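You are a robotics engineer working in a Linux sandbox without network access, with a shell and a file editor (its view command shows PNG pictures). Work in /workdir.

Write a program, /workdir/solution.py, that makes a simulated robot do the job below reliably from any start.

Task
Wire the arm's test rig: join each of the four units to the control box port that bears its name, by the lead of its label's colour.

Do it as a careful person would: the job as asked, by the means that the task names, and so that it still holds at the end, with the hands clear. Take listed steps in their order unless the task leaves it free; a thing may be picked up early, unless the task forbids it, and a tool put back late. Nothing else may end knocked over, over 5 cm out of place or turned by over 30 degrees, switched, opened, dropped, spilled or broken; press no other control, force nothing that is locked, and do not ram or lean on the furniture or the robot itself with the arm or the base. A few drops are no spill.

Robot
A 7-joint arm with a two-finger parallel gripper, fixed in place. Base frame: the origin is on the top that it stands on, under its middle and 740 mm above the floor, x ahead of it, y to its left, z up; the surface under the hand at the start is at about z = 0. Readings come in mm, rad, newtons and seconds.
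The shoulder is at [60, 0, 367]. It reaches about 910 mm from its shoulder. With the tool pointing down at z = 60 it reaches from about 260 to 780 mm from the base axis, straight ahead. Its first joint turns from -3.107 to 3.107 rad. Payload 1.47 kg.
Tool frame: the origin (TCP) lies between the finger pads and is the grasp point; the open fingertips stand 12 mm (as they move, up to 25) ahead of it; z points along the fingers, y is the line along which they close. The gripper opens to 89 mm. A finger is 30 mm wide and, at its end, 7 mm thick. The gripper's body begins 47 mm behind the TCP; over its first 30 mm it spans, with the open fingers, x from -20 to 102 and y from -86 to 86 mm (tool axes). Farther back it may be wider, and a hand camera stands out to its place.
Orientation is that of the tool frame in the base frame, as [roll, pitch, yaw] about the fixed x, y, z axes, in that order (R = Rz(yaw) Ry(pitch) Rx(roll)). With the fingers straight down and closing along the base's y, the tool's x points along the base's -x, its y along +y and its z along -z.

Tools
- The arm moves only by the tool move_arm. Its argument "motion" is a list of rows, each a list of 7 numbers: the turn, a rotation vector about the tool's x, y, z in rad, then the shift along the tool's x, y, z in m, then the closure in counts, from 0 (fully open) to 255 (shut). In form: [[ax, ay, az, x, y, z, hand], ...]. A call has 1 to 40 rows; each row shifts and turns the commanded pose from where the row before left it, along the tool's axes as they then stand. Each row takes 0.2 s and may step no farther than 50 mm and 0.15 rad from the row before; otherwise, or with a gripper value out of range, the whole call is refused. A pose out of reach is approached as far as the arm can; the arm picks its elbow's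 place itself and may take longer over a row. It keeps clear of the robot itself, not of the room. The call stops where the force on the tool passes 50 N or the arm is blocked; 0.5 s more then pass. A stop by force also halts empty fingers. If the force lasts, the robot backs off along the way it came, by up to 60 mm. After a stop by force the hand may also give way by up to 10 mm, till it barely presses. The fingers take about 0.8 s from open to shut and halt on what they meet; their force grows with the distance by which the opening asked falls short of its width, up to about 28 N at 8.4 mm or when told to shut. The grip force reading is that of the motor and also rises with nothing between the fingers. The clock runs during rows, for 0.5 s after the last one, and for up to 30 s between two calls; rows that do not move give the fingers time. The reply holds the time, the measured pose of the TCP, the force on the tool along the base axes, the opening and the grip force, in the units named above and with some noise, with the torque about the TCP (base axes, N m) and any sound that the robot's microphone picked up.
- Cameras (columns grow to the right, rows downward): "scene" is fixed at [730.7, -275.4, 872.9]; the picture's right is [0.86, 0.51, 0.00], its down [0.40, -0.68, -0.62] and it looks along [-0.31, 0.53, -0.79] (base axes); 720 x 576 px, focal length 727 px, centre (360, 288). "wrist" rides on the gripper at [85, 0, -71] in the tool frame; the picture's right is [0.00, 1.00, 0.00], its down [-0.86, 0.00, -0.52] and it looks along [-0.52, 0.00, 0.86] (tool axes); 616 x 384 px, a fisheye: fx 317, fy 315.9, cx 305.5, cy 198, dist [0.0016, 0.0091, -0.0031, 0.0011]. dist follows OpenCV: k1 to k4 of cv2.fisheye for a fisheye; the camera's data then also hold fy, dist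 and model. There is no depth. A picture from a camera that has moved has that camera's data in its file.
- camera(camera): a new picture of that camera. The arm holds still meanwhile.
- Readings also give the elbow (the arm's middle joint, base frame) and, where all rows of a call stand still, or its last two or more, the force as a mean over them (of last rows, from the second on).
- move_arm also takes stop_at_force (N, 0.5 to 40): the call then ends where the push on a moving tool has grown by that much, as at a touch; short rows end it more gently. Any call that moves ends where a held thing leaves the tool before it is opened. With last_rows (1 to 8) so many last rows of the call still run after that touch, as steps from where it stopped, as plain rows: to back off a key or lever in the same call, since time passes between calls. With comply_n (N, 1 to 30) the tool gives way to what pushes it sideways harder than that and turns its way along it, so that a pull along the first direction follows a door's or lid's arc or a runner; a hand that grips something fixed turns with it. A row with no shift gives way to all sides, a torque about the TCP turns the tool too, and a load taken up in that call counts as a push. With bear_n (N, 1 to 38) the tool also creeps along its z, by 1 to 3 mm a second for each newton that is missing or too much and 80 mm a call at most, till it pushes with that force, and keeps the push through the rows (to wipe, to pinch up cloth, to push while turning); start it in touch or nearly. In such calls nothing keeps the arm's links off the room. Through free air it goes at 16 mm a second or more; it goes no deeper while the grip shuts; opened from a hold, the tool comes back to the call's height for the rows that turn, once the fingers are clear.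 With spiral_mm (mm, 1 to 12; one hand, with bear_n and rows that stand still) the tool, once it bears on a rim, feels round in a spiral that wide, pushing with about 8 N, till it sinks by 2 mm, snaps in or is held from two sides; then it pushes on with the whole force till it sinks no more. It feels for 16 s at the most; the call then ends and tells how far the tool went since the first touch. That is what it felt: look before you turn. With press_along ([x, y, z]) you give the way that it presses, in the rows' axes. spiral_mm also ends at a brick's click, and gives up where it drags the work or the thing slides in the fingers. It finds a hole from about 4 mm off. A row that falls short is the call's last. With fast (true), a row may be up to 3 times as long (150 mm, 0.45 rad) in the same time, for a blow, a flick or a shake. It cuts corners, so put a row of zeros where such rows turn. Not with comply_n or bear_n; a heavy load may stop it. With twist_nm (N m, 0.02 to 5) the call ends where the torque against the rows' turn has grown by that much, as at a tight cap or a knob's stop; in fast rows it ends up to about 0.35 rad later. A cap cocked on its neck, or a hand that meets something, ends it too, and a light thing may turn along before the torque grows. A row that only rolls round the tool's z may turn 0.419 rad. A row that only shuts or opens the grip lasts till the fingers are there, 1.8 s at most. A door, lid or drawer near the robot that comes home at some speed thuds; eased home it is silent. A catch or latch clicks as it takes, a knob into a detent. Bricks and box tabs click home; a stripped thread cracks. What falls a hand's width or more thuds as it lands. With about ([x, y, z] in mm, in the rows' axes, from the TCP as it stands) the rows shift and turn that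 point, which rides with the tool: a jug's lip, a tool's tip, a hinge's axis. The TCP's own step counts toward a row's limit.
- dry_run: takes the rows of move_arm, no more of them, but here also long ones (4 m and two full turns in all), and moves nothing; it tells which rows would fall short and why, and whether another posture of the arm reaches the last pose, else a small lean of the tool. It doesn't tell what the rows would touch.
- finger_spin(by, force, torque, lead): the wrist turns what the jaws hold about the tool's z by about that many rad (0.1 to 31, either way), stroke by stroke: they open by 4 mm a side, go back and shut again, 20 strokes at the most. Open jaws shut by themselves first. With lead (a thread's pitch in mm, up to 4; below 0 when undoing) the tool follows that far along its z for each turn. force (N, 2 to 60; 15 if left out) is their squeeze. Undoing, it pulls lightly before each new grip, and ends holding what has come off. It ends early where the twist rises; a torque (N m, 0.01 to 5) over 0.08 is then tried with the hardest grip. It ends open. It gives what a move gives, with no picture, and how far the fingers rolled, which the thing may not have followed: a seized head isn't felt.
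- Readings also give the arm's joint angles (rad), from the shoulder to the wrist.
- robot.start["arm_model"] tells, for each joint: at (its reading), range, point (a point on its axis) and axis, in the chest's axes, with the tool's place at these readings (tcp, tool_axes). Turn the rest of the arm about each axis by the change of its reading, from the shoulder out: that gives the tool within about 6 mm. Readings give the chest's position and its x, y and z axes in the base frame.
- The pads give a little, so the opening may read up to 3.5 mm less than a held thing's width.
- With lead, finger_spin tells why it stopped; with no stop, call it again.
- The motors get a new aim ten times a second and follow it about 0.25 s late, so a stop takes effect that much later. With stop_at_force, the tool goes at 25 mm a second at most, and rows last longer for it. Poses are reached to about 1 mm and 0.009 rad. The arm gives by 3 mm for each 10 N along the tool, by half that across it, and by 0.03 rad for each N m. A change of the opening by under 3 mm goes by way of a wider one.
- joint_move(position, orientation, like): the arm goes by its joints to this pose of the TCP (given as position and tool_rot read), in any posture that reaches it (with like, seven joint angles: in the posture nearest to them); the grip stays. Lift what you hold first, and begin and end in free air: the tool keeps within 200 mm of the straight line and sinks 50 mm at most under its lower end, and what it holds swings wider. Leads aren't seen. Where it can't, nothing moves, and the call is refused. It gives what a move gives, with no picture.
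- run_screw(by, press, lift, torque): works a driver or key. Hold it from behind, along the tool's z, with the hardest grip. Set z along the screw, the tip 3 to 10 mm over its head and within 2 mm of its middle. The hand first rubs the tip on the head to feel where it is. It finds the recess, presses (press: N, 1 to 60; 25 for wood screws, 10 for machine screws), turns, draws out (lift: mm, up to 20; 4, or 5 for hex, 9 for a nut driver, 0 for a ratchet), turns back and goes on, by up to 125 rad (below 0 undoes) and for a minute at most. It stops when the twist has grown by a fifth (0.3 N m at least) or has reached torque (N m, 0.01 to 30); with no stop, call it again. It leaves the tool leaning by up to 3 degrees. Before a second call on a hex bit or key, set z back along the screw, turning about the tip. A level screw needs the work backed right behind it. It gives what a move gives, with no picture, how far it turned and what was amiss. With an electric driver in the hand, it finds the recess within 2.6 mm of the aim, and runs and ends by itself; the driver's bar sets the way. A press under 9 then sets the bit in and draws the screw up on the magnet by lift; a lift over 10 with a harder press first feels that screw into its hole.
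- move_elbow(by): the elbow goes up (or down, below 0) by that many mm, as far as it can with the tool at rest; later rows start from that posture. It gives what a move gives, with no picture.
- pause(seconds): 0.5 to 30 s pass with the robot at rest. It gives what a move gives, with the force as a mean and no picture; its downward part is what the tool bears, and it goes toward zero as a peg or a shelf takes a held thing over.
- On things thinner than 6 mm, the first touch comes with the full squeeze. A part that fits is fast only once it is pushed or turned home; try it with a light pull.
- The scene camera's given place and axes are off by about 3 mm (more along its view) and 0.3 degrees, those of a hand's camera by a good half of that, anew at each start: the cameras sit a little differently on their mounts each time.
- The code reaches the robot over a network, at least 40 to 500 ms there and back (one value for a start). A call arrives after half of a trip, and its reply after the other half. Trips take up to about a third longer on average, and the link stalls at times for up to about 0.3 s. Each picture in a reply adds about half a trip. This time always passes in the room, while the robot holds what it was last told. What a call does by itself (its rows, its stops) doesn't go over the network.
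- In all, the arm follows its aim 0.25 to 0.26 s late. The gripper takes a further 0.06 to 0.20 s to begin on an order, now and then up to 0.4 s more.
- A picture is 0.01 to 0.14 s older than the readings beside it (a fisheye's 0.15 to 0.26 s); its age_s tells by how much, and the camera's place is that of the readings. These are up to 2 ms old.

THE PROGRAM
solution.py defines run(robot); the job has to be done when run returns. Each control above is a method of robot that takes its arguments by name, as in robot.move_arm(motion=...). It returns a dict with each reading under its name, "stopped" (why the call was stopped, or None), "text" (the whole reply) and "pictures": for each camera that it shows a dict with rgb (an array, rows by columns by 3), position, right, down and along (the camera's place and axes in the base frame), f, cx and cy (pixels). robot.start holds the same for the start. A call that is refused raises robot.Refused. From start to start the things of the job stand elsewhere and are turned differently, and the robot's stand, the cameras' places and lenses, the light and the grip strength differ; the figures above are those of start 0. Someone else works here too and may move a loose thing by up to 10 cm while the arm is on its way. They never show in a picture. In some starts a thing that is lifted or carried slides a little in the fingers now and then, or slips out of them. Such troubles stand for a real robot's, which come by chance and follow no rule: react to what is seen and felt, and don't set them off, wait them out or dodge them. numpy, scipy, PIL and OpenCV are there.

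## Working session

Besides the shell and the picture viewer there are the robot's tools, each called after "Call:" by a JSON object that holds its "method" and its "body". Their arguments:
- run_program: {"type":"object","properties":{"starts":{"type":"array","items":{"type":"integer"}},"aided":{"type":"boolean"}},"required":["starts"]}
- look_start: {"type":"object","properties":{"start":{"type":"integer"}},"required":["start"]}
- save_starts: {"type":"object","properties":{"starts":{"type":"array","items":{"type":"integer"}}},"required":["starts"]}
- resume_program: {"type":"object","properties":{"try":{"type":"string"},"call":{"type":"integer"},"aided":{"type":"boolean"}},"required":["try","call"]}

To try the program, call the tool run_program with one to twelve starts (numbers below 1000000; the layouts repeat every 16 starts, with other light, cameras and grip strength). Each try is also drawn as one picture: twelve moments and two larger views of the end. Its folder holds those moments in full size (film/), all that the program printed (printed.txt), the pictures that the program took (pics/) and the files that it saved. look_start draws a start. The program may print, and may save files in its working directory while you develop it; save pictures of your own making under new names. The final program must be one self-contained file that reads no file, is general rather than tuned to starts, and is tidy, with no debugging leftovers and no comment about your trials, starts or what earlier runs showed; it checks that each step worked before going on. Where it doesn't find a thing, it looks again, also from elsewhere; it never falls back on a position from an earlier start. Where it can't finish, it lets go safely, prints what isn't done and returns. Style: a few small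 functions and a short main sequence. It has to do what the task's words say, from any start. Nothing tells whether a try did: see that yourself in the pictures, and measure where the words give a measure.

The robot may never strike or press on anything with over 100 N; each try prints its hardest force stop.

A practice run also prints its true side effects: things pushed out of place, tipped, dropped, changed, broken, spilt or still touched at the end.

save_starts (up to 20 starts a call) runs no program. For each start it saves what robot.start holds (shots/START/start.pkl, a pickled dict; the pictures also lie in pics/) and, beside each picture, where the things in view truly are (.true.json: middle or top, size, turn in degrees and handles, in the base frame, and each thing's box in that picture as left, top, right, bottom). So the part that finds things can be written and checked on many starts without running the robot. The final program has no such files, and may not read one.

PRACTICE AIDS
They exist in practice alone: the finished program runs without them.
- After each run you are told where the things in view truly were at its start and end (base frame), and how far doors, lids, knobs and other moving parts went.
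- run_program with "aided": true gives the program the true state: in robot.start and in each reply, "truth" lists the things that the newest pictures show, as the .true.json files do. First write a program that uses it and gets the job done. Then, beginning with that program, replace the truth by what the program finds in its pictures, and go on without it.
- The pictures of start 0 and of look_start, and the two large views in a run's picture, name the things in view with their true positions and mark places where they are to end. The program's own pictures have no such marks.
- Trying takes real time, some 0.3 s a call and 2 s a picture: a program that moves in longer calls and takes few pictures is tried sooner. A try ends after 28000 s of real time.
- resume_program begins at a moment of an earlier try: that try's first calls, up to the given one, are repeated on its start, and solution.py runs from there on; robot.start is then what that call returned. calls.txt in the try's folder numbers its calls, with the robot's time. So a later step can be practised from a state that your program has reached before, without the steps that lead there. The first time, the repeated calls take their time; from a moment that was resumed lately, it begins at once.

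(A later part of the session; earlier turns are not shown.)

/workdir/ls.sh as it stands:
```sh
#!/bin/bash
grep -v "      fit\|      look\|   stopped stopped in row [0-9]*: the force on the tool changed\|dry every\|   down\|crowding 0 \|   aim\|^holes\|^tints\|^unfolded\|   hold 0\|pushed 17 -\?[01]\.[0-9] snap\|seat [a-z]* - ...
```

Call:
{"method": "run_program", "body": {"starts": [34,39,40,54,58,1003,2014,777]}}

```text
start 34: the program ran to its end; ended at 505 s after 303 calls; force stops 0; side effects: none; picture: runs/018_start34/film.png
truly, at the start (base frame, mm): red lead middle [437.0, 153.0, 3.0]; red plug middle [354.0, 242.0, 8.0], turned 21.0 degrees; red plug middle [438.0, 274.0, 8.0], turned 21.0 degrees; blue lead middle [228.0, 94.0, 3.0]; blue plug middle [153.0, 187.0, 8.0], turned 17.0 degrees; blue plug middle [239.0, 213.0, 8.0], turned 17.0 degrees; yellow lead middle [758.0, 150.0, 3.0]; yellow plug middle [735.0, 269.0, 8.0], turned 33.0 degrees; yellow plug middle [659.0, 221.0, 8.0], turned 33.0 degrees; green lead middle [574.0, 116.0, 3.0]; green plug middle [601.0, 234.0, 8.0], turned 9.0 degrees; green plug middle [512.0, 220.0, 8.0], turned 9.0 degrees
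truly, at the end (base frame, mm): red lead middle [311.0, 225.0, 22.0]; red plug middle [195.0, 322.0, 45.0], turned 0.0 degrees; red plug middle [428.0, 322.0, 45.0], turned 0.0 degrees; blue lead middle [336.0, 213.0, 23.0]; blue plug middle [285.0, 321.0, 45.0], turned 0.0 degrees; blue plug middle [384.0, 320.0, 44.0], turned 0.0 degrees; yellow lead middle [564.0, 213.0, 23.0]; yellow plug middle [615.0, 323.0, 45.0], turned 0.0 degrees; yellow plug middle [516.0, 323.0, 45.0], turned 0.0 degrees; green lead middle [587.0, 228.0, 18.0]; green plug middle [705.0, 322.0, 45.0], turned 1.0 degrees; green plug middle [472.0, 322.0, 45.0], turned 0.0 degrees
truly, parts that move: left wardrobe door turns from 0 (shut) to 100 (open) degrees: 0 at the start, 0 to 0 on the way, 0 at the end
   stopped stopped in row 17: the force on the tool changed by as much as was asked; the commanded pose now lies on the r [515.94 306.32  65.16] [-0.4, -0.4, -0.4]
   pushed 17 0.3 snap [-0.25 -0.1   0.64] [-0.4, -0.4, -0.4] 15.8 435.4 roll 0.003 0.0
      look [ 0.02 -1.31 -1.39] 438.9 [0.574, 0.494, -0.073, 2.084, 0.6, 0.497, 1.569] [216.4, 98.0, 599.5]
      seat yellow 1.5 0.82
      look [-0.13 -1.87 -1.27] 445.7 [0.216, -0.159, -0.197, 2.447, 0.302, 0.869, 1.396] [65.3, -8.5, 665.3]
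      fit yellow [723.3  268.24] 50.9 [(0.74, 4), (0.73, 1)]
step 445.7 yellow [723.3  268.24] 51 -165 0 0.74
   dry every row is in reach
   hold 0
      look [ 0.01 -1.38 -1.24] 451.9 [0.471, 0.857, -0.169, 1.363, 0.403, 0.717, 2.349] [291.0, 107.4, 520.0]
      fit yellow [723.14 269.11] 52.9 [(0.86, 4), (0.76, 0)]
      look [-0.25 -1.84 -1.57] 456.1 [0.438, 1.011, -0.122, 1.319, 0.436, 0.616, 2.269] [311.0, 113.4, 477.1]
      fit yellow [723.22 268.35] 52.0 [(0.86, 4), (0.8, 0)]
   crowding 0 [0, 0, 0]
   stopped stopped in row 8: the force on the tool changed by as much as was asked; the commanded pose now lies on the ro [715.55 260.06  27.33] [0.3, -0.1, 2.0]
   down [-0.62  0.74 -0.36] [0.3, -0.1, 2.0]
   shut 16.2 27.9 [-0.6, -0.7, -0.1]
      look [ 0.02 -1.43 -1.22] 473.3 [0.37, 0.836, 0.066, 1.651, 0.382, 0.569, 1.672] [295.4, 94.8, 527.1]
      held 0.85 [1.6 0. ] 0.0 [-11.46   0.    19.63]
   aim [-18.25   0.35   0.34]
   stopped stopped in row 16: the force on the tool changed by as much as was asked; the commanded pose now lies on the r [615.02 307.07  64.98] [-0.5, -0.6, -0.8]
   pushed 17 0.3 snap [-0.35 -0.15  0.34] [-0.5, -0.6, -0.8] 16.2 478.5 roll 0.002 0.0
      look [ 0.15 -1.42 -1.18] 481.9 [0.36, 0.724, 0.049, 1.681, 0.377, 0.661, 1.677] [278.2, 82.3, 551.0]
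      seat yellow 1.0 0.81
      look [ 0.07 -1.61 -1.64] 486.7 [0.236, 0.796, 0.11, 1.529, 0.45, 0.742, 1.553] [301.4, 62.4, 534.5]
      seat green 2.5 0.73
      seat yellow 2.0 0.77
      look [ 0.18 -1.36 -1.15] 491.1 [0.241, 0.394, 0.237, 2.22, 0.663, 0.443, 1.436] [209.2, 51.0, 615.3]
      seat yellow 2.0 0.79
      seat green 0.5 0.78
      look [-0.   -1.25 -1.27] 495.2 [0.243, 0.227, 0.363, 2.489, 0.88, 0.328, 1.337] [167.0, 44.5, 642.9]
      seat red 1.0 0.77
      seat blue 1.0 0.82
      look [ 0.05 -1.59 -1.31] 499.6 [0.426, -0.096, 0.635, 2.848, 1.531, 0.248, 1.152] [57.8, 35.3, 663.8]
      seat blue 0.5 0.75
      seat red 1.5 0.77
All four leads are plugged in.
END 504.9

start 39: the program ran to its end; ended at 612 s after 302 calls; force stops 0; side effects: none; picture: runs/018_start39/film.png
truly, at the start (base frame, mm): red lead middle [313.0, 150.0, 4.0]; red plug middle [338.0, 273.0, 8.0], turned -35.0 degrees; red plug middle [412.0, 213.0, 8.0], turned -30.0 degrees; blue lead middle [284.0, 128.0, 3.0]; blue plug middle [187.0, 197.0, 8.0], turned 35.0 degrees; blue plug middle [262.0, 247.0, 8.0], turned 28.0 degrees; yellow lead middle [595.0, 78.0, 3.0]; yellow plug middle [692.0, 150.0, 8.0], turned -32.0 degrees; yellow plug middle [616.0, 197.0, 8.0], turned -32.0 degrees; green lead middle [559.0, 179.0, 8.0]; green plug middle [599.0, 293.0, 8.0], turned 3.0 degrees; green plug middle [510.0, 287.0, 8.0], turned 3.0 degrees
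truly, at the end (base frame, mm): red lead middle [313.0, 225.0, 21.0]; red plug middle [195.0, 322.0, 45.0], turned 0.0 degrees; red plug middle [428.0, 322.0, 45.0], turned 0.0 degrees; blue lead middle [332.0, 213.0, 21.0]; blue plug middle [285.0, 320.0, 44.0], turned 0.0 degrees; blue plug middle [384.0, 320.0, 45.0], turned 0.0 degrees; yellow lead middle [564.0, 213.0, 24.0]; yellow plug middle [615.0, 323.0, 45.0], turned 0.0 degrees; yellow plug middle [516.0, 323.0, 45.0], turned 0.0 degrees; green lead middle [588.0, 226.0, 24.0]; green plug middle [705.0, 322.0, 45.0], turned 0.0 degrees; green plug middle [472.0, 322.0, 45.0], turned 0.0 degrees
6 ]
   stopped stopped in row 16: the force on the tool changed by as much as was asked; the commanded pose now lies on the r [514.69 308.26  65.42] [-0.6, -0.6, -0.1]
   pushed 17 -0.2 snap [0.23 0.45 0.1 ] [-0.6, -0.6, -0.1] 15.9 528.9 roll -0.001 0.0
      look [-1.29 -0.06 -1.23] 533.2 [0.522, 0.487, -0.023, 2.087, 0.553, 0.494, 1.599] [219.3, 90.1, 600.0]
      seat yellow 1.0 0.82
      look [-1.1  -0.09 -1.31] 540.9 [0.26, -0.166, -0.241, 2.452, 0.3, 0.864, 1.396] [65.2, -13.8, 662.2]
      fit yellow [688.67 155.47] 28.6 [(0.76, 4), (0.74, 0)]
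step 540.9 yellow [688.67 155.47] 29 -165 0 0.76
   dry every row is in reach
   hold 0
      look [-1.11  0.28 -1.28] 548.4 [0.473, 0.646, -0.276, 1.772, 0.469, 0.51, 2.536] [258.4, 85.3, 572.4]
      fit yellow [688.22 155.43] 26.6 [(0.86, 4), (0.76, 0)]
      look [-1.29 -0.19 -1.08] 553.7 [0.442, 0.801, -0.215, 1.745, 0.541, 0.382, 2.508] [286.2, 94.7, 535.8]
      fit yellow [687.58 155.23] 26.6 [(0.86, 4), (0.79, 0)]
   crowding 0 [0, 0, 0]
   stopped stopped in row 8: the force on the tool changed by as much as was asked; the commanded pose now lies on the ro [678.01 150.21  27.42] [0.5, 0.7, 0.0]
   down [ 0.68  0.11 -0.27] [0.5, 0.7, 0.0]
   shut 16.1 27.4 [0.0, -0.5, 0.4]
      look [-1.49 -0.18 -1.12] 573.5 [0.344, 0.841, 0.091, 1.649, 0.354, 0.569, 1.679] [298.5, 91.0, 519.8]
      held 0.82 [-0.82  0.  ] 0.0 [-11.03   0.    19.82]
   aim [-18.02  -0.36   0.95]
   stopped stopped in row 15: the force on the tool changed by as much as was asked; the commanded pose now lies on the r [613.61 308.52  64.98] [-0.3, -1.1, 0.3]
   pushed 17 0.4 snap [-0.42  0.46  0.15] [-0.3, -1.1, 0.3] 16.1 579.3 roll 0.006 0.0
      look [-1.38 -0.13 -1.12] 583.6 [0.344, 0.726, 0.07, 1.676, 0.353, 0.668, 1.7] [276.6, 82.3, 552.6]
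      seat yellow 1.5 0.83
      look [-1.15 -0.2  -1.28] 589.5 [0.213, 0.801, 0.134, 1.518, 0.429, 0.747, 1.566] [303.5, 59.0, 532.9]
      seat green 1.5 0.73
      seat yellow 1.5 0.77
      look [-1.37 -0.21 -1.19] 594.9 [0.218, 0.398, 0.262, 2.225, 0.639, 0.431, 1.452] [214.8, 42.1, 619.0]
      seat yellow 2.0 0.8
      seat green 0.5 0.78
      look [-1.38  0.18 -1.25] 599.9 [0.206, 0.232, 0.394, 2.487, 0.869, 0.326, 1.34] [167.5, 44.3, 639.8]
      seat red 1.0 0.77
      seat blue 1.0 0.82
      look [-1.58 -0.11 -1.23] 605.2 [0.386, -0.091, 0.668, 2.847, 1.539, 0.251, 1.141] [58.4, 37.1, 663.0]
      seat blue 2.5 0.75
      seat red 1.0 0.77
All four leads are plugged in.
END 611.5

start 40: the program ran to its end; ended at 705 s after 326 calls; force stops 0; side effects: none; picture: runs/018_start40/film.png
truly, at the start (base frame, mm): red lead middle [337.0, 129.0, 3.0]; red plug middle [294.0, 243.0, 8.0], turned -1.0 degrees; red plug middle [384.0, 241.0, 8.0], turned -1.0 degrees; blue lead middle [222.0, 77.0, 3.0]; blue plug middle [167.0, 182.0, 8.0], turned 5.0 degrees; blue plug middle [257.0, 191.0, 8.0], turned 5.0 degrees; yellow lead middle [730.0, 143.0, 3.0]; yellow plug middle [712.0, 263.0, 8.0], turned 30.0 degrees; yellow plug middle [635.0, 218.0, 8.0], turned 30.0 degrees; green lead middle [553.0, 158.0, 3.0]; green plug middle [548.0, 279.0, 8.0], turned 24.0 degrees; green plug middle [466.0, 242.0, 8.0], turned 24.0 degrees
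truly, at the end (base frame, mm): red lead middle [310.0, 226.0, 22.0]; red plug middle [195.0, 322.0, 45.0], turned 0.0 degrees; red plug middle [428.0, 322.0, 45.0], turned 0.0 degrees; blue lead middle [335.0, 213.0, 23.0]; blue plug middle [285.0, 321.0, 45.0], turned 0.0 degrees; blue plug middle [384.0, 321.0, 45.0], turned 0.0 degrees; yellow lead middle [556.0, 216.0, 23.0]; yellow plug middle [615.0, 323.0, 45.0], turned 0.0 degrees; yellow plug middle [516.0, 323.0, 45.0], turned 0.0 degrees; green lead middle [581.0, 228.0, 20.0]; green plug middle [705.0, 322.0, 45.0], turned -1.0 degrees; green plug middle [472.0, 322.0, 45.0], turned 0.0 degrees
truly, parts that move: left wardrobe door turns from 0 (shut) to 100 (open) degrees: 0 at the start, 0 to 0 on the way, 0 at the end
6, 613.5]
   plans 28 749
   dry every row is in reach
   tow yellow 61 [518.91 144.81   4.5 ] 29 [504.38  71.23   4.5 ] 51
   stopped stopped in row 8: the force on the tool changed by as much as was asked; the commanded pose now lies on the ro [516.87 144.46  25.04] [0.3, -0.7, -0.4]
   down [-0.89  0.29 -0.83] [0.3, -0.7, -0.4]
   shut 2.9 27.9 [0.1, -1.0, 0.4]
      look [-1.15 -0.57 -1.28] 620.0 [0.152, -0.161, -0.133, 2.449, 0.316, 0.873, 1.384] [65.3, -6.0, 662.7]
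      fit yellow [581.13 137.64] 19.1 [(0.8, 4), (0.73, 0)]
step 620.0 yellow [581.13 137.64] 19 -165 2 0.8
   dry every row is in reach
   hold 7
      look [-0.96 -0.6  -1.34] 630.9 [0.209, 0.354, -0.11, 2.416, -0.75, -0.215, 0.56] [204.7, 26.8, 622.2]
      fit yellow [581.46 137.04] 20.0 [(0.85, 4), (0.69, 0)]
      look [-1.16 -0.49 -1.2 ] 636.5 [0.386, 0.62, -0.283, 2.367, -0.599, -0.443, 0.473] [259.9, 66.9, 576.4]
      fit yellow [581.32 136.4 ] 19.4 [(0.88, 4), (0.7, 0)]
   crowding 0 [0, 0, 0]
   stopped stopped in row 8: the force on the tool changed by as much as was asked; the commanded pose now lies on the ro [564.84 130.91  28.  ] [-0.7, 0.3, -0.9]
   down [ 0.38  0.46 -0.72] [-0.7, 0.3, -0.9]
   shut 15.9 27.8 [1.2, 0.1, -0.1]
      look [-1.29 -0.44 -1.26] 656.8 [-0.546, 1.344, 1.066, 1.688, -0.915, 0.625, -0.853] [332.2, -111.3, 409.3]
      held 0.86 [0.83 0.  ] 0.0 [-17.31   0.    20.5 ]
   aim [-18.31   0.13   0.24]
   stopped stopped in row 14: the force on the tool changed by as much as was asked; the commanded pose now lies on the r [614.01 301.46  65.64] [-0.7, -0.3, -0.1]
   pushed 17 1.3 snap [-1.31 -0.47  0.14] [-0.7, -0.3, -0.1] 15.9 662.8 roll -0.005 0.0
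      look [-1.39 -0.47 -1.3 ] 667.5 [-0.6, 1.262, 1.145, 1.724, -0.862, 0.709, -0.855] [322.4, -120.7, 436.8]
      seat yellow -1.5 0.79
      look [-1.44 -0.99 -1.15] 680.7 [-0.178, 0.925, 0.644, 1.531, -0.164, 0.712, 1.913] [322.8, -13.1, 509.1]
      seat green 1.0 0.71
      seat yellow 2.0 0.79
      look [-1.17 -0.71 -1.19] 686.4 [-0.389, 0.572, 0.824, 2.258, -0.087, 0.337, 1.974] [250.2, -35.0, 595.0]
      seat yellow 2.5 0.8
      seat green 1.0 0.78
      look [-1.05 -0.81 -1.09] 691.6 [-0.534, 0.426, 1.023, 2.559, 0.028, 0.18, 1.958] [207.7, -36.9, 623.7]
      seat red 1.5 0.77
      seat blue 1.0 0.8
      look [-0.98 -0.5  -1.41] 698.1 [0.18, -0.112, 0.885, 2.845, 1.541, 0.272, 1.159] [55.8, 36.4, 660.9]
      seat blue 1.0 0.76
      seat red 1.5 0.77
All four leads are plugged in.
END 704.5

start 54: the program ran to its end; ended at 496 s after 311 calls; force stops 0; side effects: none; picture: runs/018_start54/film.png
truly, at the start (base frame, mm): red lead middle [54.0, -422.0, 4.0]; red plug middle [127.0, -325.0, 8.0], turned -59.0 degrees; red plug middle [173.0, -403.0, 8.0], turned -59.0 degrees; blue lead middle [75.0, -221.0, 3.0]; blue plug middle [189.0, -185.0, 8.0], turned -95.0 degrees; blue plug middle [182.0, -275.0, 8.0], turned -95.0 degrees; yellow lead middle [-40.0, -688.0, 3.0]; yellow plug middle [76.0, -722.0, 8.0], turned -84.0 degrees; yellow plug middle [68.0, -632.0, 8.0], turned -84.0 degrees; green lead middle [73.0, -534.0, 5.0]; green plug middle [197.0, -553.0, 8.0], turned -56.0 degrees; green plug middle [147.0, -479.0, 8.0], turned -56.0 degrees
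truly, at the end (base frame, mm): red lead middle [135.0, -338.0, 27.0]; red plug middle [222.0, -196.0, 45.0], turned -88.0 degrees; red plug middle [221.0, -429.0, 45.0], turned -89.0 degrees; blue lead middle [114.0, -340.0, 22.0]; blue plug middle [221.0, -285.0, 45.0], turned -90.0 degrees; blue plug middle [221.0, -384.0, 45.0], turned -90.0 degrees; yellow lead middle [112.0, -566.0, 28.0]; yellow plug middle [223.0, -615.0, 45.0], turned -90.0 degrees; yellow plug middle [223.0, -516.0, 45.0], turned -90.0 degrees; green lead middle [145.0, -559.0, 34.0]; green plug middle [222.0, -705.0, 45.0], turned -91.0 degrees; green plug middle [222.0, -472.0, 45.0], turned -90.0 degrees
 force on the tool changed by as much as was asked; the commanded pose now lies on the r [ 207.23 -515.93   64.85] [-1.6, -0.4, -1.1]
   pushed 17 0.3 snap [-0.31  0.07 -0.2 ] [-1.6, -0.4, -1.1] 15.9 423.9 roll 0.007 0.0
      look [-0.99  0.39 -1.19] 427.7 [-1.429, 0.508, 0.016, 2.033, 0.471, 0.607, 1.339] [88.2, -186.6, 599.1]
      seat yellow 1.0 0.84
      look [-1.03  0.39 -0.9 ] 434.4 [-1.977, -0.229, -0.038, 2.492, 0.265, 1.011, 0.972] [63.1, 14.5, 664.2]
      fit yellow [  80.84 -715.14] -58.0 [(0.76, 4), (0.75, 1)]
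step 434.4 yellow [  80.84 -715.14] -58 -165 0 0.76
   dry every row is in reach
   hold 0
      look [-1.12  0.31 -1.01] 440.9 [-1.553, 0.852, -0.038, 1.37, 0.279, 0.698, 2.381] [60.7, -255.8, 522.6]
      fit yellow [  81.76 -715.44] -55.7 [(0.86, 4), (0.76, 0)]
      look [-1.42  0.36 -0.96] 445.1 [-1.56, 0.998, -0.021, 1.333, 0.311, 0.597, 2.309] [62.2, -275.1, 481.1]
      fit yellow [  81.27 -714.96] -56.3 [(0.85, 4), (0.79, 0)]
   crowding 0 [0, 0, 0]
   stopped stopped in row 8: the force on the tool changed by as much as was asked; the commanded pose now lies on the ro [  74.98 -706.14   27.54] [-0.6, 0.2, -0.7]
   down [ 0.07 -0.72 -0.15] [-0.6, 0.2, -0.7]
   shut 16.1 28.1 [-0.2, 0.1, 0.8]
      look [-1.01  0.2  -1.16] 464.6 [-1.609, 0.895, 0.213, 1.543, 0.178, 0.695, 1.529] [62.4, -261.6, 511.3]
      held 0.84 [1.61 0.8 ] 0.4 [-10.96  -0.    20.14]
   aim [-18.13   0.13   0.1 ]
   stopped stopped in row 18: the force on the tool changed by as much as was asked; the commanded pose now lies on the r [ 207.49 -614.8    65.24] [-1.8, 1.0, -0.7]
   pushed 17 0.3 snap [-0.33  0.14  0.1 ] [-1.8, 1.0, -0.7] 16.1 470.0 roll 0.005 0.0
      look [-1.32 -0.01 -1.25] 473.9 [-1.618, 0.789, 0.199, 1.566, 0.202, 0.785, 1.52] [57.6, -242.1, 539.3]
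      seat yellow 1.5 0.83
      look [-1.45  0.21 -1.07] 478.5 [-1.688, 0.923, 0.237, 1.3, 0.26, 0.937, 1.44] [41.5, -262.5, 503.4]
      seat green 1.5 0.73
      seat yellow 1.5 0.77
      look [-1.43  0.34 -1.  ] 482.9 [-1.845, 0.459, 0.382, 2.138, 0.429, 0.583, 1.286] [31.4, -168.9, 607.1]
      seat yellow 2.0 0.8
      seat green 0.5 0.8
      look [-1.35  0.23 -1.15] 486.7 [-1.901, 0.243, 0.456, 2.452, 0.628, 0.506, 1.121] [44.8, -114.9, 642.3]
      seat red 3.0 0.78
      seat blue 1.0 0.8
      look [-1.28 -0.06 -1.36] 491.0 [-1.89, -0.255, 0.599, 2.955, 1.126, 0.6, 0.824] [100.2, 19.4, 660.7]
      seat blue 1.5 0.77
      seat red 2.5 0.66
All four leads are plugged in.
END 495.9

start 58: the program ran to its end; ended at 705 s after 389 calls; force stops 0; side effects: none; picture: runs/018_start58/film.png
truly, at the start (base frame, mm): red lead middle [475.0, 84.0, 5.0]; red plug middle [433.0, 197.0, 8.0], turned -3.0 degrees; red plug middle [523.0, 195.0, 8.0], turned -1.0 degrees; blue lead middle [235.0, 153.0, 3.0]; blue plug middle [206.0, 269.0, 8.0], turned -8.0 degrees; blue plug middle [296.0, 255.0, 8.0], turned -8.0 degrees; yellow lead middle [607.0, 124.0, 4.0]; yellow plug middle [709.0, 190.0, 8.0], turned -35.0 degrees; yellow plug middle [635.0, 242.0, 8.0], turned -35.0 degrees; green lead middle [552.0, 163.0, 4.0]; green plug middle [581.0, 280.0, 8.0], turned 7.0 degrees; green plug middle [492.0, 268.0, 8.0], turned 7.0 degrees
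truly, at the end (base frame, mm): red lead middle [315.0, 224.0, 28.0]; red plug middle [195.0, 322.0, 45.0], turned 1.0 degrees; red plug middle [428.0, 322.0, 45.0], turned -1.0 degrees; blue lead middle [343.0, 214.0, 22.0]; blue plug middle [285.0, 321.0, 45.0], turned 0.0 degrees; blue plug middle [384.0, 321.0, 45.0], turned 0.0 degrees; yellow lead middle [557.0, 228.0, 26.0]; yellow plug middle [516.0, 323.0, 45.0], turned 0.0 degrees; yellow plug middle [615.0, 323.0, 45.0], turned 0.0 degrees; green lead middle [588.0, 226.0, 21.0]; green plug middle [705.0, 322.0, 45.0], turned -1.0 degrees; green plug middle [472.0, 322.0, 45.0], turned 0.0 degrees
truly, parts that move: left wardrobe door turns from 0 (shut) to 100 (open) degrees: 0 at the start, 0 to 0 on the way, 0 at the end
.23
      seat green 1.0 0.79
      look [ 0.76 -0.12 -1.41] 611.0 [0.106, 0.236, 0.513, 2.487, 0.45, 0.304, 1.747] [170.8, 37.5, 642.7]
      seat red 0.5 0.78
      seat blue 0.5 0.84
      look [ 1.06 -0.42 -1.21] 615.5 [0.281, -0.131, 0.827, 2.857, 1.164, 0.244, 1.566] [44.6, 37.4, 664.9]
      seat blue 1.0 0.78
      seat red 1.5 0.75
Setback: no loose plug was found.
      look [ 0.81 -0.43 -1.12] 624.2 [0.079, -0.14, -0.239, 2.416, 0.281, 0.922, 1.241] [66.4, -11.3, 665.8]
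      fit yellow [760.27 -23.24] -41.4 [(0.73, 4), (0.63, 0)]
step 624.2 yellow [760.27 -23.24] -41 -66 1 0.73
   dry every row is in reach
   hold 4
      look [ 0.92 -0.47 -1.17] 631.5 [0.148, 0.824, -0.171, 1.431, -0.105, 0.691, 0.843] [308.9, 28.5, 528.4]
      fit yellow [761.29 -23.39] -43.4 [(0.87, 4), (0.7, 0)]
      look [ 1.26 -0.79 -0.76] 636.1 [0.152, 0.977, -0.178, 1.384, -0.094, 0.597, 0.894] [329.1, 31.6, 489.5]
      fit yellow [761.43 -23.74] -43.4 [(0.88, 4), (0.72, 0)]
   crowding 0 [0, 0, 0]
   stopped stopped in row 8: the force on the tool changed by as much as was asked; the commanded pose now lies on the ro [752.76 -15.09  27.64] [0.1, -0.1, 0.9]
   down [-0.34  0.77 -0.05] [0.1, -0.1, 0.9]
   shut 15.8 27.1 [0.7, 0.8, 0.3]
      look [ 0.68 -0.37 -0.88] 666.2 [-0.19, 0.792, 0.656, 2.061, -0.541, 0.363, -0.78] [298.2, -13.2, 541.3]
      held 0.84 [1.75 0.  ] 0.0 [-12.31   0.    20.24]
   aim [-18.11   0.35   0.68]
   stopped stopped in row 14: the force on the tool changed by as much as was asked; the commanded pose now lies on the r [517.18 306.53  65.22] [-0.2, -0.4, 0.5]
   pushed 17 1.5 snap [-1.5  -0.74 -0.02] [-0.2, -0.4, 0.5] 15.8 671.1 roll -0.006 -0.0
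      look [ 1.08 -0.42 -1.08] 675.0 [-0.396, 0.654, 0.81, 2.147, -0.44, 0.464, -0.899] [265.2, -46.5, 574.1]
      seat yellow 1.0 0.69
      look [ 1.15 -0.17 -1.2 ] 686.4 [0.168, 0.812, 0.197, 1.522, 0.365, 0.735, 1.606] [302.9, 51.5, 533.8]
      seat green 0.5 0.71
      seat yellow 0.5 0.8
      look [ 0.91 -0.28 -1.  ] 690.9 [0.131, 0.408, 0.344, 2.225, 0.593, 0.417, 1.475] [217.5, 38.2, 615.2]
      seat yellow 1.5 0.8
      seat green 1.0 0.78
      look [ 1.09 -0.19 -1.05] 695.0 [0.106, 0.243, 0.499, 2.501, 0.843, 0.295, 1.353] [171.3, 38.9, 637.8]
      seat red 1.5 0.76
      seat blue 1.5 0.8
      look [ 1.02 -0.38 -0.9 ] 699.7 [0.279, -0.108, 0.792, 2.845, 1.522, 0.257, 1.18] [54.5, 36.2, 658.9]
      seat blue 1.0 0.75
      seat red 1.0 0.74
All four leads are plugged in.
END 704.9

start 1003: the program ran to its end; ended at 625 s after 296 calls; force stops 0; side effects: none; picture: runs/018_start1003/film.png
truly, at the start (base frame, mm): red lead middle [426.0, -6.0, 3.0]; red plug middle [355.0, 92.0, 8.0], turned 14.0 degrees; red plug middle [442.0, 114.0, 8.0], turned 14.0 degrees; blue lead middle [239.0, -45.0, 3.0]; blue plug middle [178.0, 58.0, 8.0], turned 9.0 degrees; blue plug middle [267.0, 72.0, 8.0], turned 9.0 degrees; yellow lead middle [642.0, 34.0, 3.0]; yellow plug middle [716.0, 131.0, 8.0], turned -15.0 degrees; yellow plug middle [629.0, 154.0, 8.0], turned -16.0 degrees; green lead middle [584.0, 68.0, 4.0]; green plug middle [574.0, 188.0, 8.0], turned 25.0 degrees; green plug middle [495.0, 150.0, 8.0], turned 26.0 degrees
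truly, at the end (base frame, mm): red lead middle [312.0, 125.0, 22.0]; red plug middle [195.0, 222.0, 45.0], turned 0.0 degrees; red plug middle [428.0, 222.0, 45.0], turned 0.0 degrees; blue lead middle [336.0, 113.0, 23.0]; blue plug middle [285.0, 221.0, 45.0], turned 0.0 degrees; blue plug middle [384.0, 221.0, 45.0], turned 0.0 degrees; yellow lead middle [566.0, 114.0, 22.0]; yellow plug middle [615.0, 223.0, 45.0], turned 0.0 degrees; yellow plug middle [516.0, 223.0, 45.0], turned 0.0 degrees; green lead middle [588.0, 126.0, 20.0]; green plug middle [705.0, 222.0, 44.0], turned -1.0 degrees; green plug middle [472.0, 222.0, 45.0], turned 0.0 degrees
truly, parts that move: left wardrobe door turns from 0 (shut) to 100 (open) degrees: 0 at the start, 0 to 0 on the way, 0 at the end
47]
   stopped stopped in row 15: the force on the tool changed by as much as was asked; the commanded pose now lies on the r [516.62 206.46  69.24] [0.0, 0.5, -0.9]
   pushed 17 2.6 snap [-2.61  0.02  0.57] [0.0, 0.5, -0.9] 15.9 532.7 roll 0.002 0.0
      look [ 0.9  -1.34 -1.14] 537.8 [0.007, 0.407, 0.297, 2.238, 0.356, 0.463, 1.531] [218.2, 18.8, 613.4]
      seat yellow 2.0 0.83
      look [ 1.09 -1.16 -1.29] 546.2 [-0.119, -0.11, -0.122, 2.384, 0.295, 0.951, 1.154] [81.3, -10.0, 665.9]
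      fit yellow [728.75 115.22] 40.9 [(0.76, 4), (0.75, 1)]
step 546.2 yellow [728.75 115.22] 41 -165 1 0.76
   dry every row is in reach
   hold 0
      look [ 0.81 -1.44 -1.43] 554.0 [0.227, 0.731, -0.115, 1.587, 0.387, 0.621, 2.285] [289.0, 43.9, 549.7]
      fit yellow [728.72 115.48] 42.3 [(0.85, 4), (0.76, 0)]
      look [ 0.78 -0.96 -1.22] 559.7 [0.194, 0.878, -0.065, 1.552, 0.435, 0.517, 2.203] [317.9, 47.2, 514.5]
      fit yellow [728.5  115.68] 42.0 [(0.86, 4), (0.8, 0)]
   crowding 0 [0, 0, 0]
   stopped stopped in row 8: the force on the tool changed by as much as was asked; the commanded pose now lies on the ro [721.28 110.14  26.98] [-0.2, 0.2, 1.6]
   down [ 1.3   2.13 -0.71] [-0.2, 0.2, 1.6]
   shut 16.1 27.8 [0.5, 1.0, 0.3]
      look [ 1.1  -1.04 -1.24] 580.9 [0.131, 0.759, 0.15, 1.799, 0.328, 0.543, 1.529] [294.8, 40.7, 544.4]
      held 0.84 [ 1.59 -0.8 ] -0.4 [-9.08  0.   19.58]
   aim [-17.79  -0.41   0.89]
   stopped stopped in row 17: the force on the tool changed by as much as was asked; the commanded pose now lies on the r [616.1  209.06  64.76] [0.9, -1.2, -0.1]
   pushed 17 1.0 snap [-0.99 -0.42  0.19] [0.9, -1.2, -0.1] 16.1 591.6 roll -0.0 0.0
      look [ 1.08 -0.93 -1.13] 596.2 [0.122, 0.644, 0.131, 1.826, 0.333, 0.642, 1.534] [273.1, 34.0, 572.9]
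      seat yellow 1.5 0.81
      look [ 0.77 -0.99 -1.29] 602.6 [0.014, 0.735, 0.182, 1.632, 0.403, 0.761, 1.428] [291.7, 12.5, 549.0]
      seat green 2.5 0.69
      seat yellow 2.0 0.77
      look [ 0.71 -0.89 -1.19] 608.3 [-0.049, 0.321, 0.309, 2.328, 0.649, 0.496, 1.23] [201.7, 9.6, 631.1]
      seat yellow 2.5 0.79
      seat green 1.5 0.75
      look [ 0.73 -0.98 -1.35] 613.5 [-0.056, 0.122, 0.407, 2.609, 0.89, 0.426, 1.096] [144.2, 16.7, 651.9]
      seat red 2.0 0.78
      seat blue 1.5 0.81
      look [ 0.66 -0.82 -1.44] 619.1 [0.129, -0.265, 0.553, 2.981, 1.316, 0.466, 1.025] [20.9, 23.1, 660.4]
      seat blue 0.5 0.84
      seat red 1.5 0.78
All four leads are plugged in.
END 625.2

start 2014: the program ran to its end; ended at 528 s after 273 calls; force stops 0; side effects: none; picture: runs/018_start2014/film.png
truly, at the start (base frame, mm): red lead middle [382.0, -70.0, 3.0]; red plug middle [404.0, 49.0, 8.0], turned -32.0 degrees; red plug middle [480.0, 1.0, 8.0], turned -32.0 degrees; blue lead middle [255.0, -68.0, 4.0]; blue plug middle [323.0, 31.0, 8.0], turned -56.0 degrees; blue plug middle [372.0, -44.0, 8.0], turned -57.0 degrees; yellow lead middle [486.0, -373.0, 3.0]; yellow plug middle [597.0, -324.0, 8.0], turned -44.0 degrees; yellow plug middle [533.0, -261.0, 8.0], turned -44.0 degrees; green lead middle [455.0, -184.0, 3.0]; green plug middle [575.0, -199.0, 8.0], turned -75.0 degrees; green plug middle [552.0, -112.0, 8.0], turned -75.0 degrees
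truly, at the end (base frame, mm): red lead middle [380.0, 10.0, 21.0]; red plug middle [366.0, 161.0, 45.0], turned -45.0 degrees; red plug middle [531.0, -4.0, 45.0], turned -45.0 degrees; blue lead middle [389.0, -17.0, 22.0]; blue plug middle [428.0, 96.0, 44.0], turned -45.0 degrees; blue plug middle [498.0, 26.0, 45.0], turned -45.0 degrees; yellow lead middle [550.0, -177.0, 23.0]; yellow plug middle [663.0, -136.0, 45.0], turned -45.0 degrees; yellow plug middle [593.0, -66.0, 45.0], turned -45.0 degrees; green lead middle [576.0, -186.0, 22.0]; green plug middle [727.0, -200.0, 45.0], turned -45.0 degrees; green plug middle [562.0, -35.0, 45.0], turned -45.0 degrees
the force on the tool changed by as much as was asked; the commanded pose now lies on the r [582.04 -75.99  64.71] [-0.6, -0.3, -0.2]
   pushed 17 -0.1 snap [ 0.12  0.5  -0.25] [-0.6, -0.3, -0.2] 15.8 437.1 roll 0.002 0.0
      look [-1.    0.01 -1.27] 441.3 [-0.176, 0.436, -0.052, 2.189, 0.639, 0.438, 1.569] [226.8, -33.1, 610.1]
      seat yellow 1.5 0.83
      look [-1.08 -0.03 -1.09] 448.9 [-0.543, -0.271, -0.201, 2.555, 0.278, 0.86, 1.443] [32.1, 4.1, 661.1]
      fit yellow [ 600.35 -316.42] -20.9 [(0.74, 4), (0.72, 0)]
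step 448.9 yellow [ 600.35 -316.42] -21 -165 0 0.74
   dry every row is in reach
   hold 0
      look [-1.17 -0.11 -1.  ] 456.2 [-0.291, 0.572, -0.257, 1.892, 0.414, 0.443, 2.66] [247.8, -72.8, 586.3]
      fit yellow [ 600.25 -316.05] -20.9 [(0.85, 4), (0.75, 0)]
      look [-1.26  0.2  -0.99] 461.3 [-0.368, 0.738, -0.154, 1.868, 0.464, 0.286, 2.609] [277.1, -92.7, 547.2]
      fit yellow [ 600.08 -316.07] -21.4 [(0.85, 4), (0.79, 0)]
   crowding 0 [0, 0, 0]
   stopped stopped in row 8: the force on the tool changed by as much as was asked; the commanded pose now lies on the ro [ 590.14 -312.4    27.41] [0.3, 0.0, 0.3]
   down [ 0.73 -0.52 -0.28] [0.3, 0.0, 0.3]
   shut 16.1 21.1 [-0.4, -0.2, 0.4]
      look [-0.74  0.13 -0.91] 483.9 [-0.483, 0.787, 0.18, 1.773, 0.267, 0.49, 1.761] [279.3, -103.9, 535.7]
      held 0.84 [0. 0.] 0.0 [-10.74  -0.    20.01]
   aim [-17.79  -0.62   1.78]
   stopped stopped in row 15: the force on the tool changed by as much as was asked; the commanded pose now lies on the r [ 653.26 -144.97   65.19] [-2.5, -0.7, -0.4]
   pushed 17 -0.3 snap [0.31 0.38 0.18] [-2.5, -0.7, -0.4] 16.1 495.9 roll 0.005 0.0
      look [-0.82  0.18 -0.96] 500.6 [-0.489, 0.653, 0.164, 1.822, 0.288, 0.574, 1.759] [257.7, -98.9, 569.0]
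      seat yellow 1.0 0.83
      look [-1.08  0.24 -1.2 ] 506.5 [-0.62, 0.726, 0.225, 1.676, 0.372, 0.654, 1.616] [255.8, -126.7, 552.6]
      seat green 2.0 0.72
      seat yellow 1.5 0.77
      look [-0.77 -0.01 -1.1 ] 511.8 [-0.703, 0.365, 0.445, 2.325, 0.621, 0.353, 1.485] [187.7, -79.1, 625.1]
      seat yellow 2.5 0.79
      seat green 0.5 0.77
      look [-1.02  0.14 -1.11] 516.5 [-0.724, 0.192, 0.62, 2.574, 0.904, 0.258, 1.365] [154.5, -42.7, 645.7]
      seat red 2.0 0.77
      seat blue 1.5 0.8
      look [-1.07 -0.   -1.  ] 521.8 [-0.497, -0.15, 0.913, 2.873, 1.651, 0.253, 1.185] [69.0, 42.4, 662.7]
      seat blue 2.5 0.76
      seat red 1.5 0.75
All four leads are plugged in.
END 527.9

start 777: the program ran to its end; ended at 548 s after 301 calls; force stops 0; side effects: none; picture: runs/018_start777/film.png
truly, at the start (base frame, mm): red lead middle [168.0, -388.0, 3.0]; red plug middle [282.0, -348.0, 8.0], turned -93.0 degrees; red plug middle [278.0, -438.0, 8.0], turned -93.0 degrees; blue lead middle [170.0, -194.0, 3.0]; blue plug middle [287.0, -219.0, 8.0], turned -124.0 degrees; blue plug middle [236.0, -293.0, 8.0], turned -124.0 degrees; yellow lead middle [78.0, -576.0, 3.0]; yellow plug middle [192.0, -619.0, 8.0], turned -89.0 degrees; yellow plug middle [190.0, -529.0, 8.0], turned -89.0 degrees; green lead middle [143.0, -541.0, 4.0]; green plug middle [260.0, -569.0, 8.0], turned -82.0 degrees; green plug middle [247.0, -480.0, 8.0], turned -82.0 degrees
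truly, at the end (base frame, mm): red lead middle [223.0, -312.0, 28.0]; red plug middle [322.0, -195.0, 45.0], turned -90.0 degrees; red plug middle [322.0, -428.0, 45.0], turned -90.0 degrees; blue lead middle [213.0, -336.0, 22.0]; blue plug middle [321.0, -285.0, 45.0], turned -90.0 degrees; blue plug middle [321.0, -384.0, 45.0], turned -90.0 degrees; yellow lead middle [213.0, -563.0, 22.0]; yellow plug middle [323.0, -615.0, 45.0], turned -90.0 degrees; yellow plug middle [323.0, -516.0, 45.0], turned -90.0 degrees; green lead middle [224.0, -589.0, 26.0]; green plug middle [322.0, -705.0, 45.0], turned -90.0 degrees; green plug middle [322.0, -472.0, 45.0], turned -90.0 degrees
orce on the tool changed by as much as was asked; the commanded pose now lies on the r [ 309.83 -515.09   64.97] [0.0, 0.5, -2.3]
   pushed 17 0.1 snap [-0.13  0.35 -0.18] [0.0, 0.5, -2.3] 15.8 462.9 roll 0.003 0.0
      look [ 0.02  0.86 -0.85] 467.3 [-1.152, 0.569, -0.084, 1.943, 0.557, 0.606, 1.463] [137.9, -186.3, 587.3]
      seat yellow 1.5 0.83
      look [-0.04  0.89 -1.08] 475.1 [-1.649, 0.047, -0.044, 2.211, 0.328, 0.942, 1.248] [51.7, -65.7, 660.4]
      fit yellow [ 208.87 -631.68] -44.9 [(0.79, 4), (0.75, 1)]
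step 475.1 yellow [ 208.87 -631.68] -45 -165 0 0.79
   dry every row is in reach
   hold 0
      look [-0.02  0.95 -1.19] 481.9 [-1.372, 0.651, -0.007, 1.717, 0.295, 0.562, 2.307] [102.4, -213.8, 568.4]
      fit yellow [ 209.85 -632.11] -44.3 [(0.85, 4), (0.76, 0)]
      look [-0.1   0.95 -1.14] 487.3 [-1.393, 0.799, 0.026, 1.71, 0.356, 0.419, 2.232] [106.4, -241.7, 536.5]
      fit yellow [ 209.33 -632.05] -45.7 [(0.84, 4), (0.78, 0)]
   crowding 0 [0, 0, 0]
   stopped stopped in row 8: the force on the tool changed by as much as was asked; the commanded pose now lies on the ro [ 203.2  -623.35   31.16] [1.0, -0.8, 0.3]
   down [1.87 0.49 3.47] [1.0, -0.8, 0.3]
   shut 16.1 20.9 [-0.3, -0.8, 0.6]
      look [-0.08  0.88 -1.23] 503.4 [-1.421, 0.948, 0.18, 1.436, 0.204, 0.7, 1.676] [110.3, -263.6, 495.8]
      held 0.87 [0.  0.8] 0.4 [-11.57   0.    23.66]
   aim [-18.61  -0.5   -0.19]
   stopped stopped in row 18: the force on the tool changed by as much as was asked; the commanded pose now lies on the r [ 309.32 -614.32   67.37] [-1.1, -2.0, -2.6]
   pushed 17 -0.2 snap [ 0.19  0.22 -1.29] [-1.1, -2.0, -2.6] 16.1 515.9 roll 0.005 0.0
      look [ 0.35  0.99 -1.22] 520.0 [-1.419, 0.834, 0.157, 1.477, 0.227, 0.778, 1.662] [104.1, -247.0, 524.4]
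      seat yellow 2.0 0.84
      look [ 0.12  0.92 -1.2 ] 525.8 [-1.504, 0.962, 0.199, 1.23, 0.29, 0.906, 1.574] [87.1, -270.8, 491.3]
      seat green 1.0 0.73
      seat yellow 2.0 0.77
      look [-0.05  0.92 -1.22] 531.1 [-1.593, 0.489, 0.328, 2.079, 0.476, 0.539, 1.429] [74.7, -184.0, 600.1]
      seat yellow 2.0 0.8
      seat green 0.5 0.77
      look [ 0.25  1.02 -1.09] 535.9 [-1.66, 0.307, 0.468, 2.393, 0.648, 0.407, 1.333] [74.6, -134.2, 632.3]
      seat red 1.5 0.78
      seat blue 0.5 0.82
      look [ 0.06  0.87 -1.04] 541.0 [-1.564, -0.072, 0.679, 2.84, 1.325, 0.358, 1.002] [93.6, -17.4, 661.3]
      seat blue 1.5 0.77
      seat red 1.5 0.75
All four leads are plugged in.
END 547.5
```

```bash
cd /workdir; for s in 34 39 40 54 58 1003 2014 777; do echo "== $s"; ./ls.sh 018_start$s 150 | grep -v "^fit\|crowding\|plans"; done
```

```text
== 34
step 35.5 red [355.59 238.37] 110 255 0 0.74
step 85.8 red [427.68 274.5 ] 47 22 0 0.72
step 126.4 green [602.63 230.71] 94 -255 0 0.65
step 174.2 green [516.59 220.71] 128 -22 0 0.67
step 217.6 blue [239.43 208.71] 109 66 0 0.66
   tow blue 62 [272.31 119.66   4.5 ] 116 [353.83  61.76   4.5 ] 132
   shut 2.8 27.6 [0.6, -0.1, 0.2]
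step 254.5 blue [296.64 139.6 ] 125 66 1 0.77
step 309.1 blue [203.34 142.51] 155 165 0 0.68
step 356.5 yellow [660.82 216.35] 122 -66 0 0.74
   dry would fall short: row 11 (row 11: the arm is stretched; short by 5.0 mm and 0.0 rad; no clear posture reaches the last pose from here; it does 
   tow yellow 65 [698.79 146.68   4.5 ] 109 [747.32  89.49   4.5 ] 126
   shut 3.2 27.8 [-0.2, 1.2, 0.9]
step 394.7 yellow [691.18 147.07] 135 -66 1 0.76
step 445.7 yellow [723.3  268.24] 51 -165 0 0.74
All four leads are plugged in.
END 504.9
== 39
step 42.2 red [336.03 272.25] 58 255 0 0.74
step 93.7 red [411.22 214.41] 44 22 0 0.77
step 146.3 green [600.59 290.56] 89 -255 0 0.67
step 195.8 green [513.14 287.59] 113 -22 0 0.69
step 241.0 blue [194.63 217.51] 159 66 0 0.73
   tow blue 56 [330.87 114.77   4.5 ] 70 [413.73  21.18   4.5 ] 137
   shut 3.3 28.3 [0.0, 0.4, 0.8]
step 285.9 blue [315.32 188.46] 111 66 1 0.7
   tow blue 66 [351.03 117.61   4.5 ] 129 [408.31  69.19   4.5 ] 131
   shut 3.2 27.3 [0.1, 0.8, 0.4]
step 330.3 blue [357.69 131.66] 129 66 2 0.76
step 384.5 blue [260.51  35.02] -169 165 0 0.76
step 443.3 yellow [613.54 194.62] 59 -66 0 0.73
   tow yellow 64 [556.88 117.08   4.5 ] 48 [584.28  47.26   4.5 ] 83
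   shut 2.9 27.8 [-0.1, 0.0, 0.4]
step 486.4 yellow [596.02 142.53] 87 -66 1 0.81
step 540.9 yellow [688.67 155.47] 29 -165 0 0.76
All four leads are plugged in.
END 611.5
== 40
step 44.5 red [292.98 240.32] 91 255 0 0.71
step 104.5 red [378.78 242.65] 59 22 0 0.74
step 154.0 green [548.63 276.58] 110 -255 0 0.66
step 209.2 green [469.25 242.69] 136 -22 0 0.69
step 259.4 blue [255.49 189.81] 95 66 0 0.64
   tow blue 66 [262.54 126.23   4.5 ] 101 [329.7   92.85   4.5 ] 134
   shut 3.1 27.8 [0.6, 0.4, -0.1]
step 305.4 blue [290.58 159.77] 114 66 1 0.72
step 359.8 blue [173.95 183.49] 147 165 0 0.73
step 414.9 yellow [634.94 214.83] 118 -66 0 0.75
   tow yellow 66 [665.37 157.85   4.5 ] 112 [723.99 111.08   4.5 ] 134
   shut 3.4 27.9 [-0.4, 0.0, -0.1]
step 460.0 yellow [675.93 157.25] 136 -66 1 0.77
step 525.1 yellow [702.62 264.69] -122 -165 0 0.68
   hold None
   tow yellow 47 [609.36 138.12   4.5 ] 29 [452.88 216.47   4.5 ] 4
   shut 2.8 28.1 [0.3, 0.0, 0.8]
step 565.3 yellow [607.67 180.77] 15 -165 1 0.77
   hold 7
   tow yellow 61 [518.91 144.81   4.5 ] 29 [504.38  71.23   4.5 ] 51
   shut 2.9 27.9 [0.1, -1.0, 0.4]
step 620.0 yellow [581.13 137.64] 19 -165 2 0.8
   hold 7
All four leads are plugged in.
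END 704.5
== 54
step 32.3 red [ 123.59 -326.96] 29 255 0 0.75
      held 0.75 [-0.8  -4.81] -2.3 [-11.59  -0.    19.53]
   pushed 17 6.6 None [-6.55  0.5  -0.44] [-0.2, -2.8, -8.8] 16.0 64.9 roll 0.003 0.0
   pushed 27 4.2 None [-4.16  1.11  0.56] [-0.2, 1.2, 3.7] 16.0 67.2 roll -0.002 0.0
      held 0.73 [-0.8  -6.42] -3.1 [-11.59  -0.    19.53]
   pushed 17 12.3 None [-12.32   0.05   2.23] [-3.4, -0.1, 0.3] 16.0 74.1 roll -0.001 0.0
      held 0.72 [-0.8  -6.42] -3.1 [-11.59  -0.    19.53]
   pushed 17 4.6 None [-4.62  0.27 -1.77] [1.6, -1.8, -9.2] 16.0 81.3 roll 0.005 0.0
   pushed 27 -1.0 snap [ 0.98  0.98 -0.97] [-0.7, 0.0, 2.7] 16.0 84.2 roll -0.002 0.0
step 98.5 red [ 206.71 -406.21] -1 22 0 0.77
      held 0.77 [ 1.61 -2.41] -1.2 [-11.31   0.    19.68]
step 135.2 green [ 183.98 -544.02] -16 -255 0 0.73
step 186.4 green [ 207.11 -455.36] 0 -22 0 0.78
   shut 24.7 0.0 [-0.2, -0.3, 0.2]
   tow green 54 [ 159.2  -460.72    4.5 ] 6 [  64.48 -492.8     4.5 ] 17
   shut 0.0 21.8 [-1.0, 1.2, 1.0]
Setback: the green cable could not be drawn.
step 226.7 green [ 206.2  -458.21] 16 -22 1 0.71
      held 0.73 [ 0.   -2.41] -1.2 [-11.41  -0.    19.87]
step 266.4 blue [ 179.01 -274.68] -4 66 0 0.69
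step 308.1 blue [ 189.   -188.41] 23 165 0 0.73
   tow blue 61 [ 116.37 -221.23    4.5 ] 23 [  14.48 -331.32    4.5 ] 44
   shut 3.4 28.1 [0.0, 0.4, -1.2]
step 344.6 blue [  67.74 -272.07] 47 165 1 0.72
step 386.6 yellow [  63.56 -632.62] 4 -66 0 0.77
step 434.4 yellow [  80.84 -715.14] -58 -165 0 0.76
      seat red 3.0 0.78
All four leads are plugged in.
END 495.9
== 58
step 62.0 red [432.47 194.41] 89 255 0 0.79
step 118.7 red [514.83 196.16] 47 22 0 0.74
   shut 25.5 0.8 [-0.6, 0.1, -0.1]
Setback: no way was found to draw the red plug into the open.
step 148.2 red [513.49 189.98] -1 22 1 0.73
   hold 4
      held 0.76 [1.72 2.57] 2.5 [-11.44  -0.    22.57]
   pushed 17 2.8 snap [-2.84 -1.03  0.66] [0.2, -1.2, 0.1] 15.9 184.5 roll -0.001 -0.0
step 202.8 green [583.11 277.94] 89 -255 0 0.67
step 253.8 green [495.92 270.73] 114 -22 0 0.68
step 301.5 blue [295.45 254.22] 83 66 0 0.73
step 347.0 blue [209.31 269.71] 109 165 0 0.67
   tow blue 51 [264.19 156.28   4.5 ] 132 [408.27 197.98   4.5 ] 167
   shut 3.2 27.5 [-0.8, 0.3, -0.6]
Setback: the blue cable could not be drawn.
step 391.7 blue [289.45 231.21] 141 165 1 0.69
step 436.2 yellow [706.85 216.81] 23 -165 0 0.74
   hold 7
   shut 24.9 0.0 [0.4, 0.0, 0.2]
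   tow yellow 59 [594.29  78.41   4.5 ] 154 [643.57  -8.61   4.5 ] 77
   shut 3.4 27.5 [-0.2, -0.5, -0.2]
step 499.6 yellow [696.96 223.37] 30 -165 1 0.74
   tow yellow 60 [596.88  91.69   4.5 ] 95 [590.57  -8.11   4.5 ] 67
   shut 3.1 27.9 [0.8, 0.3, -0.2]
step 543.2 yellow [648.   154.31] 67 -165 2 0.82
      seat yellow -2.5 -0.23
Setback: no loose plug was found.
step 624.2 yellow [760.27 -23.24] -41 -66 1 0.73
   hold 4
All four leads are plugged in.
END 704.9
== 1003
step 42.4 red [356.47  87.82] 106 255 0 0.75
step 108.1 red [434.24 117.7 ] 33 22 0 0.74
step 165.3 green [577.34 184.15] 109 -255 0 0.64
step 228.2 green [498.12 148.24] 117 -22 0 0.64
step 278.8 blue [279.32  76.3 ] 95 66 0 0.61
   tow blue 62 [284.02  12.61   4.5 ] 97 [371.2  -36.39   4.5 ] 138
   shut 3.4 28.1 [0.1, -0.7, 0.6]
step 325.4 blue [326.21  17.93] 127 66 1 0.78
step 382.7 blue [218.77  25.44] 159 165 0 0.69
      held 0.64 [ 0.   -2.36] -1.2 [-11.13  -0.    19.86]
step 441.3 yellow [718.44 126.46] 74 -165 0 0.66
   tow yellow 65 [698.74  48.99   4.5 ] 80 [744.39  28.61   4.5 ] 107
   shut 3.1 27.6 [-0.6, 0.0, -0.2]
step 487.1 yellow [704.79 140.57] 32 -66 0 0.71
   pushed 17 2.6 snap [-2.61  0.02  0.57] [0.0, 0.5, -0.9] 15.9 532.7 roll 0.002 0.0
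step 546.2 yellow [728.75 115.22] 41 -165 1 0.76
All four leads are plugged in.
END 625.2
== 2014
step 41.7 red [402.63  46.78] 61 255 0 0.67
      held 0.58 [-1.59  0.8 ] 0.4 [-12.79  -0.    20.07]
step 91.2 red [479.69   4.23] 31 22 0 0.69
step 143.6 green [ 571.45 -200.3 ] 14 -255 0 0.73
step 196.1 green [ 560.   -115.06] 64 -22 0 0.61
      held 0.64 [-1.61 -2.42] -1.2 [-11.63  -0.    19.51]
step 245.5 blue [396.72 -24.38] 48 66 0 0.72
step 296.2 blue [324.93  30.85] 36 165 0 0.65
   tow blue 62 [278.16 -12.6    4.5 ] 58 [ 325.05 -128.47    4.5 ] 101
   shut 4.0 22.0 [-0.7, -1.1, 0.0]
step 341.1 blue [306.16 -60.01] 115 165 1 0.68
   pushed 17 2.0 snap [-1.98  0.46 -0.43] [-3.4, -0.8, 2.6] 15.9 382.5 roll 0.001 0.0
step 394.7 yellow [ 537.57 -258.57] 44 -66 0 0.79
step 448.9 yellow [ 600.35 -316.42] -21 -165 0 0.74
All four leads are plugged in.
END 527.9
== 777
step 39.8 red [ 279.47 -347.7 ] -1 255 0 0.72
step 98.2 red [ 278.41 -432.16] -40 22 0 0.75
step 145.3 green [ 257.98 -569.56] 5 -255 0 0.68
step 201.3 green [ 247.4  -484.24] 21 -22 0 0.65
step 257.0 blue [ 235.63 -292.8 ] -35 66 0 0.72
step 315.0 blue [ 290.49 -222.93] 20 165 0 0.68
step 370.5 yellow [ 188.79 -530.26] 1 -66 0 0.8
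   tow yellow 66 [ 124.43 -529.59    4.5 ] -6 [  97.15 -571.5     4.5 ] 29
   shut 3.4 20.8 [0.6, -0.3, -0.7]
step 417.0 yellow [ 154.33 -541.14] 30 -66 1 0.79
step 475.1 yellow [ 208.87 -631.68] -45 -165 0 0.79
All four leads are plugged in.
END 547.5
```

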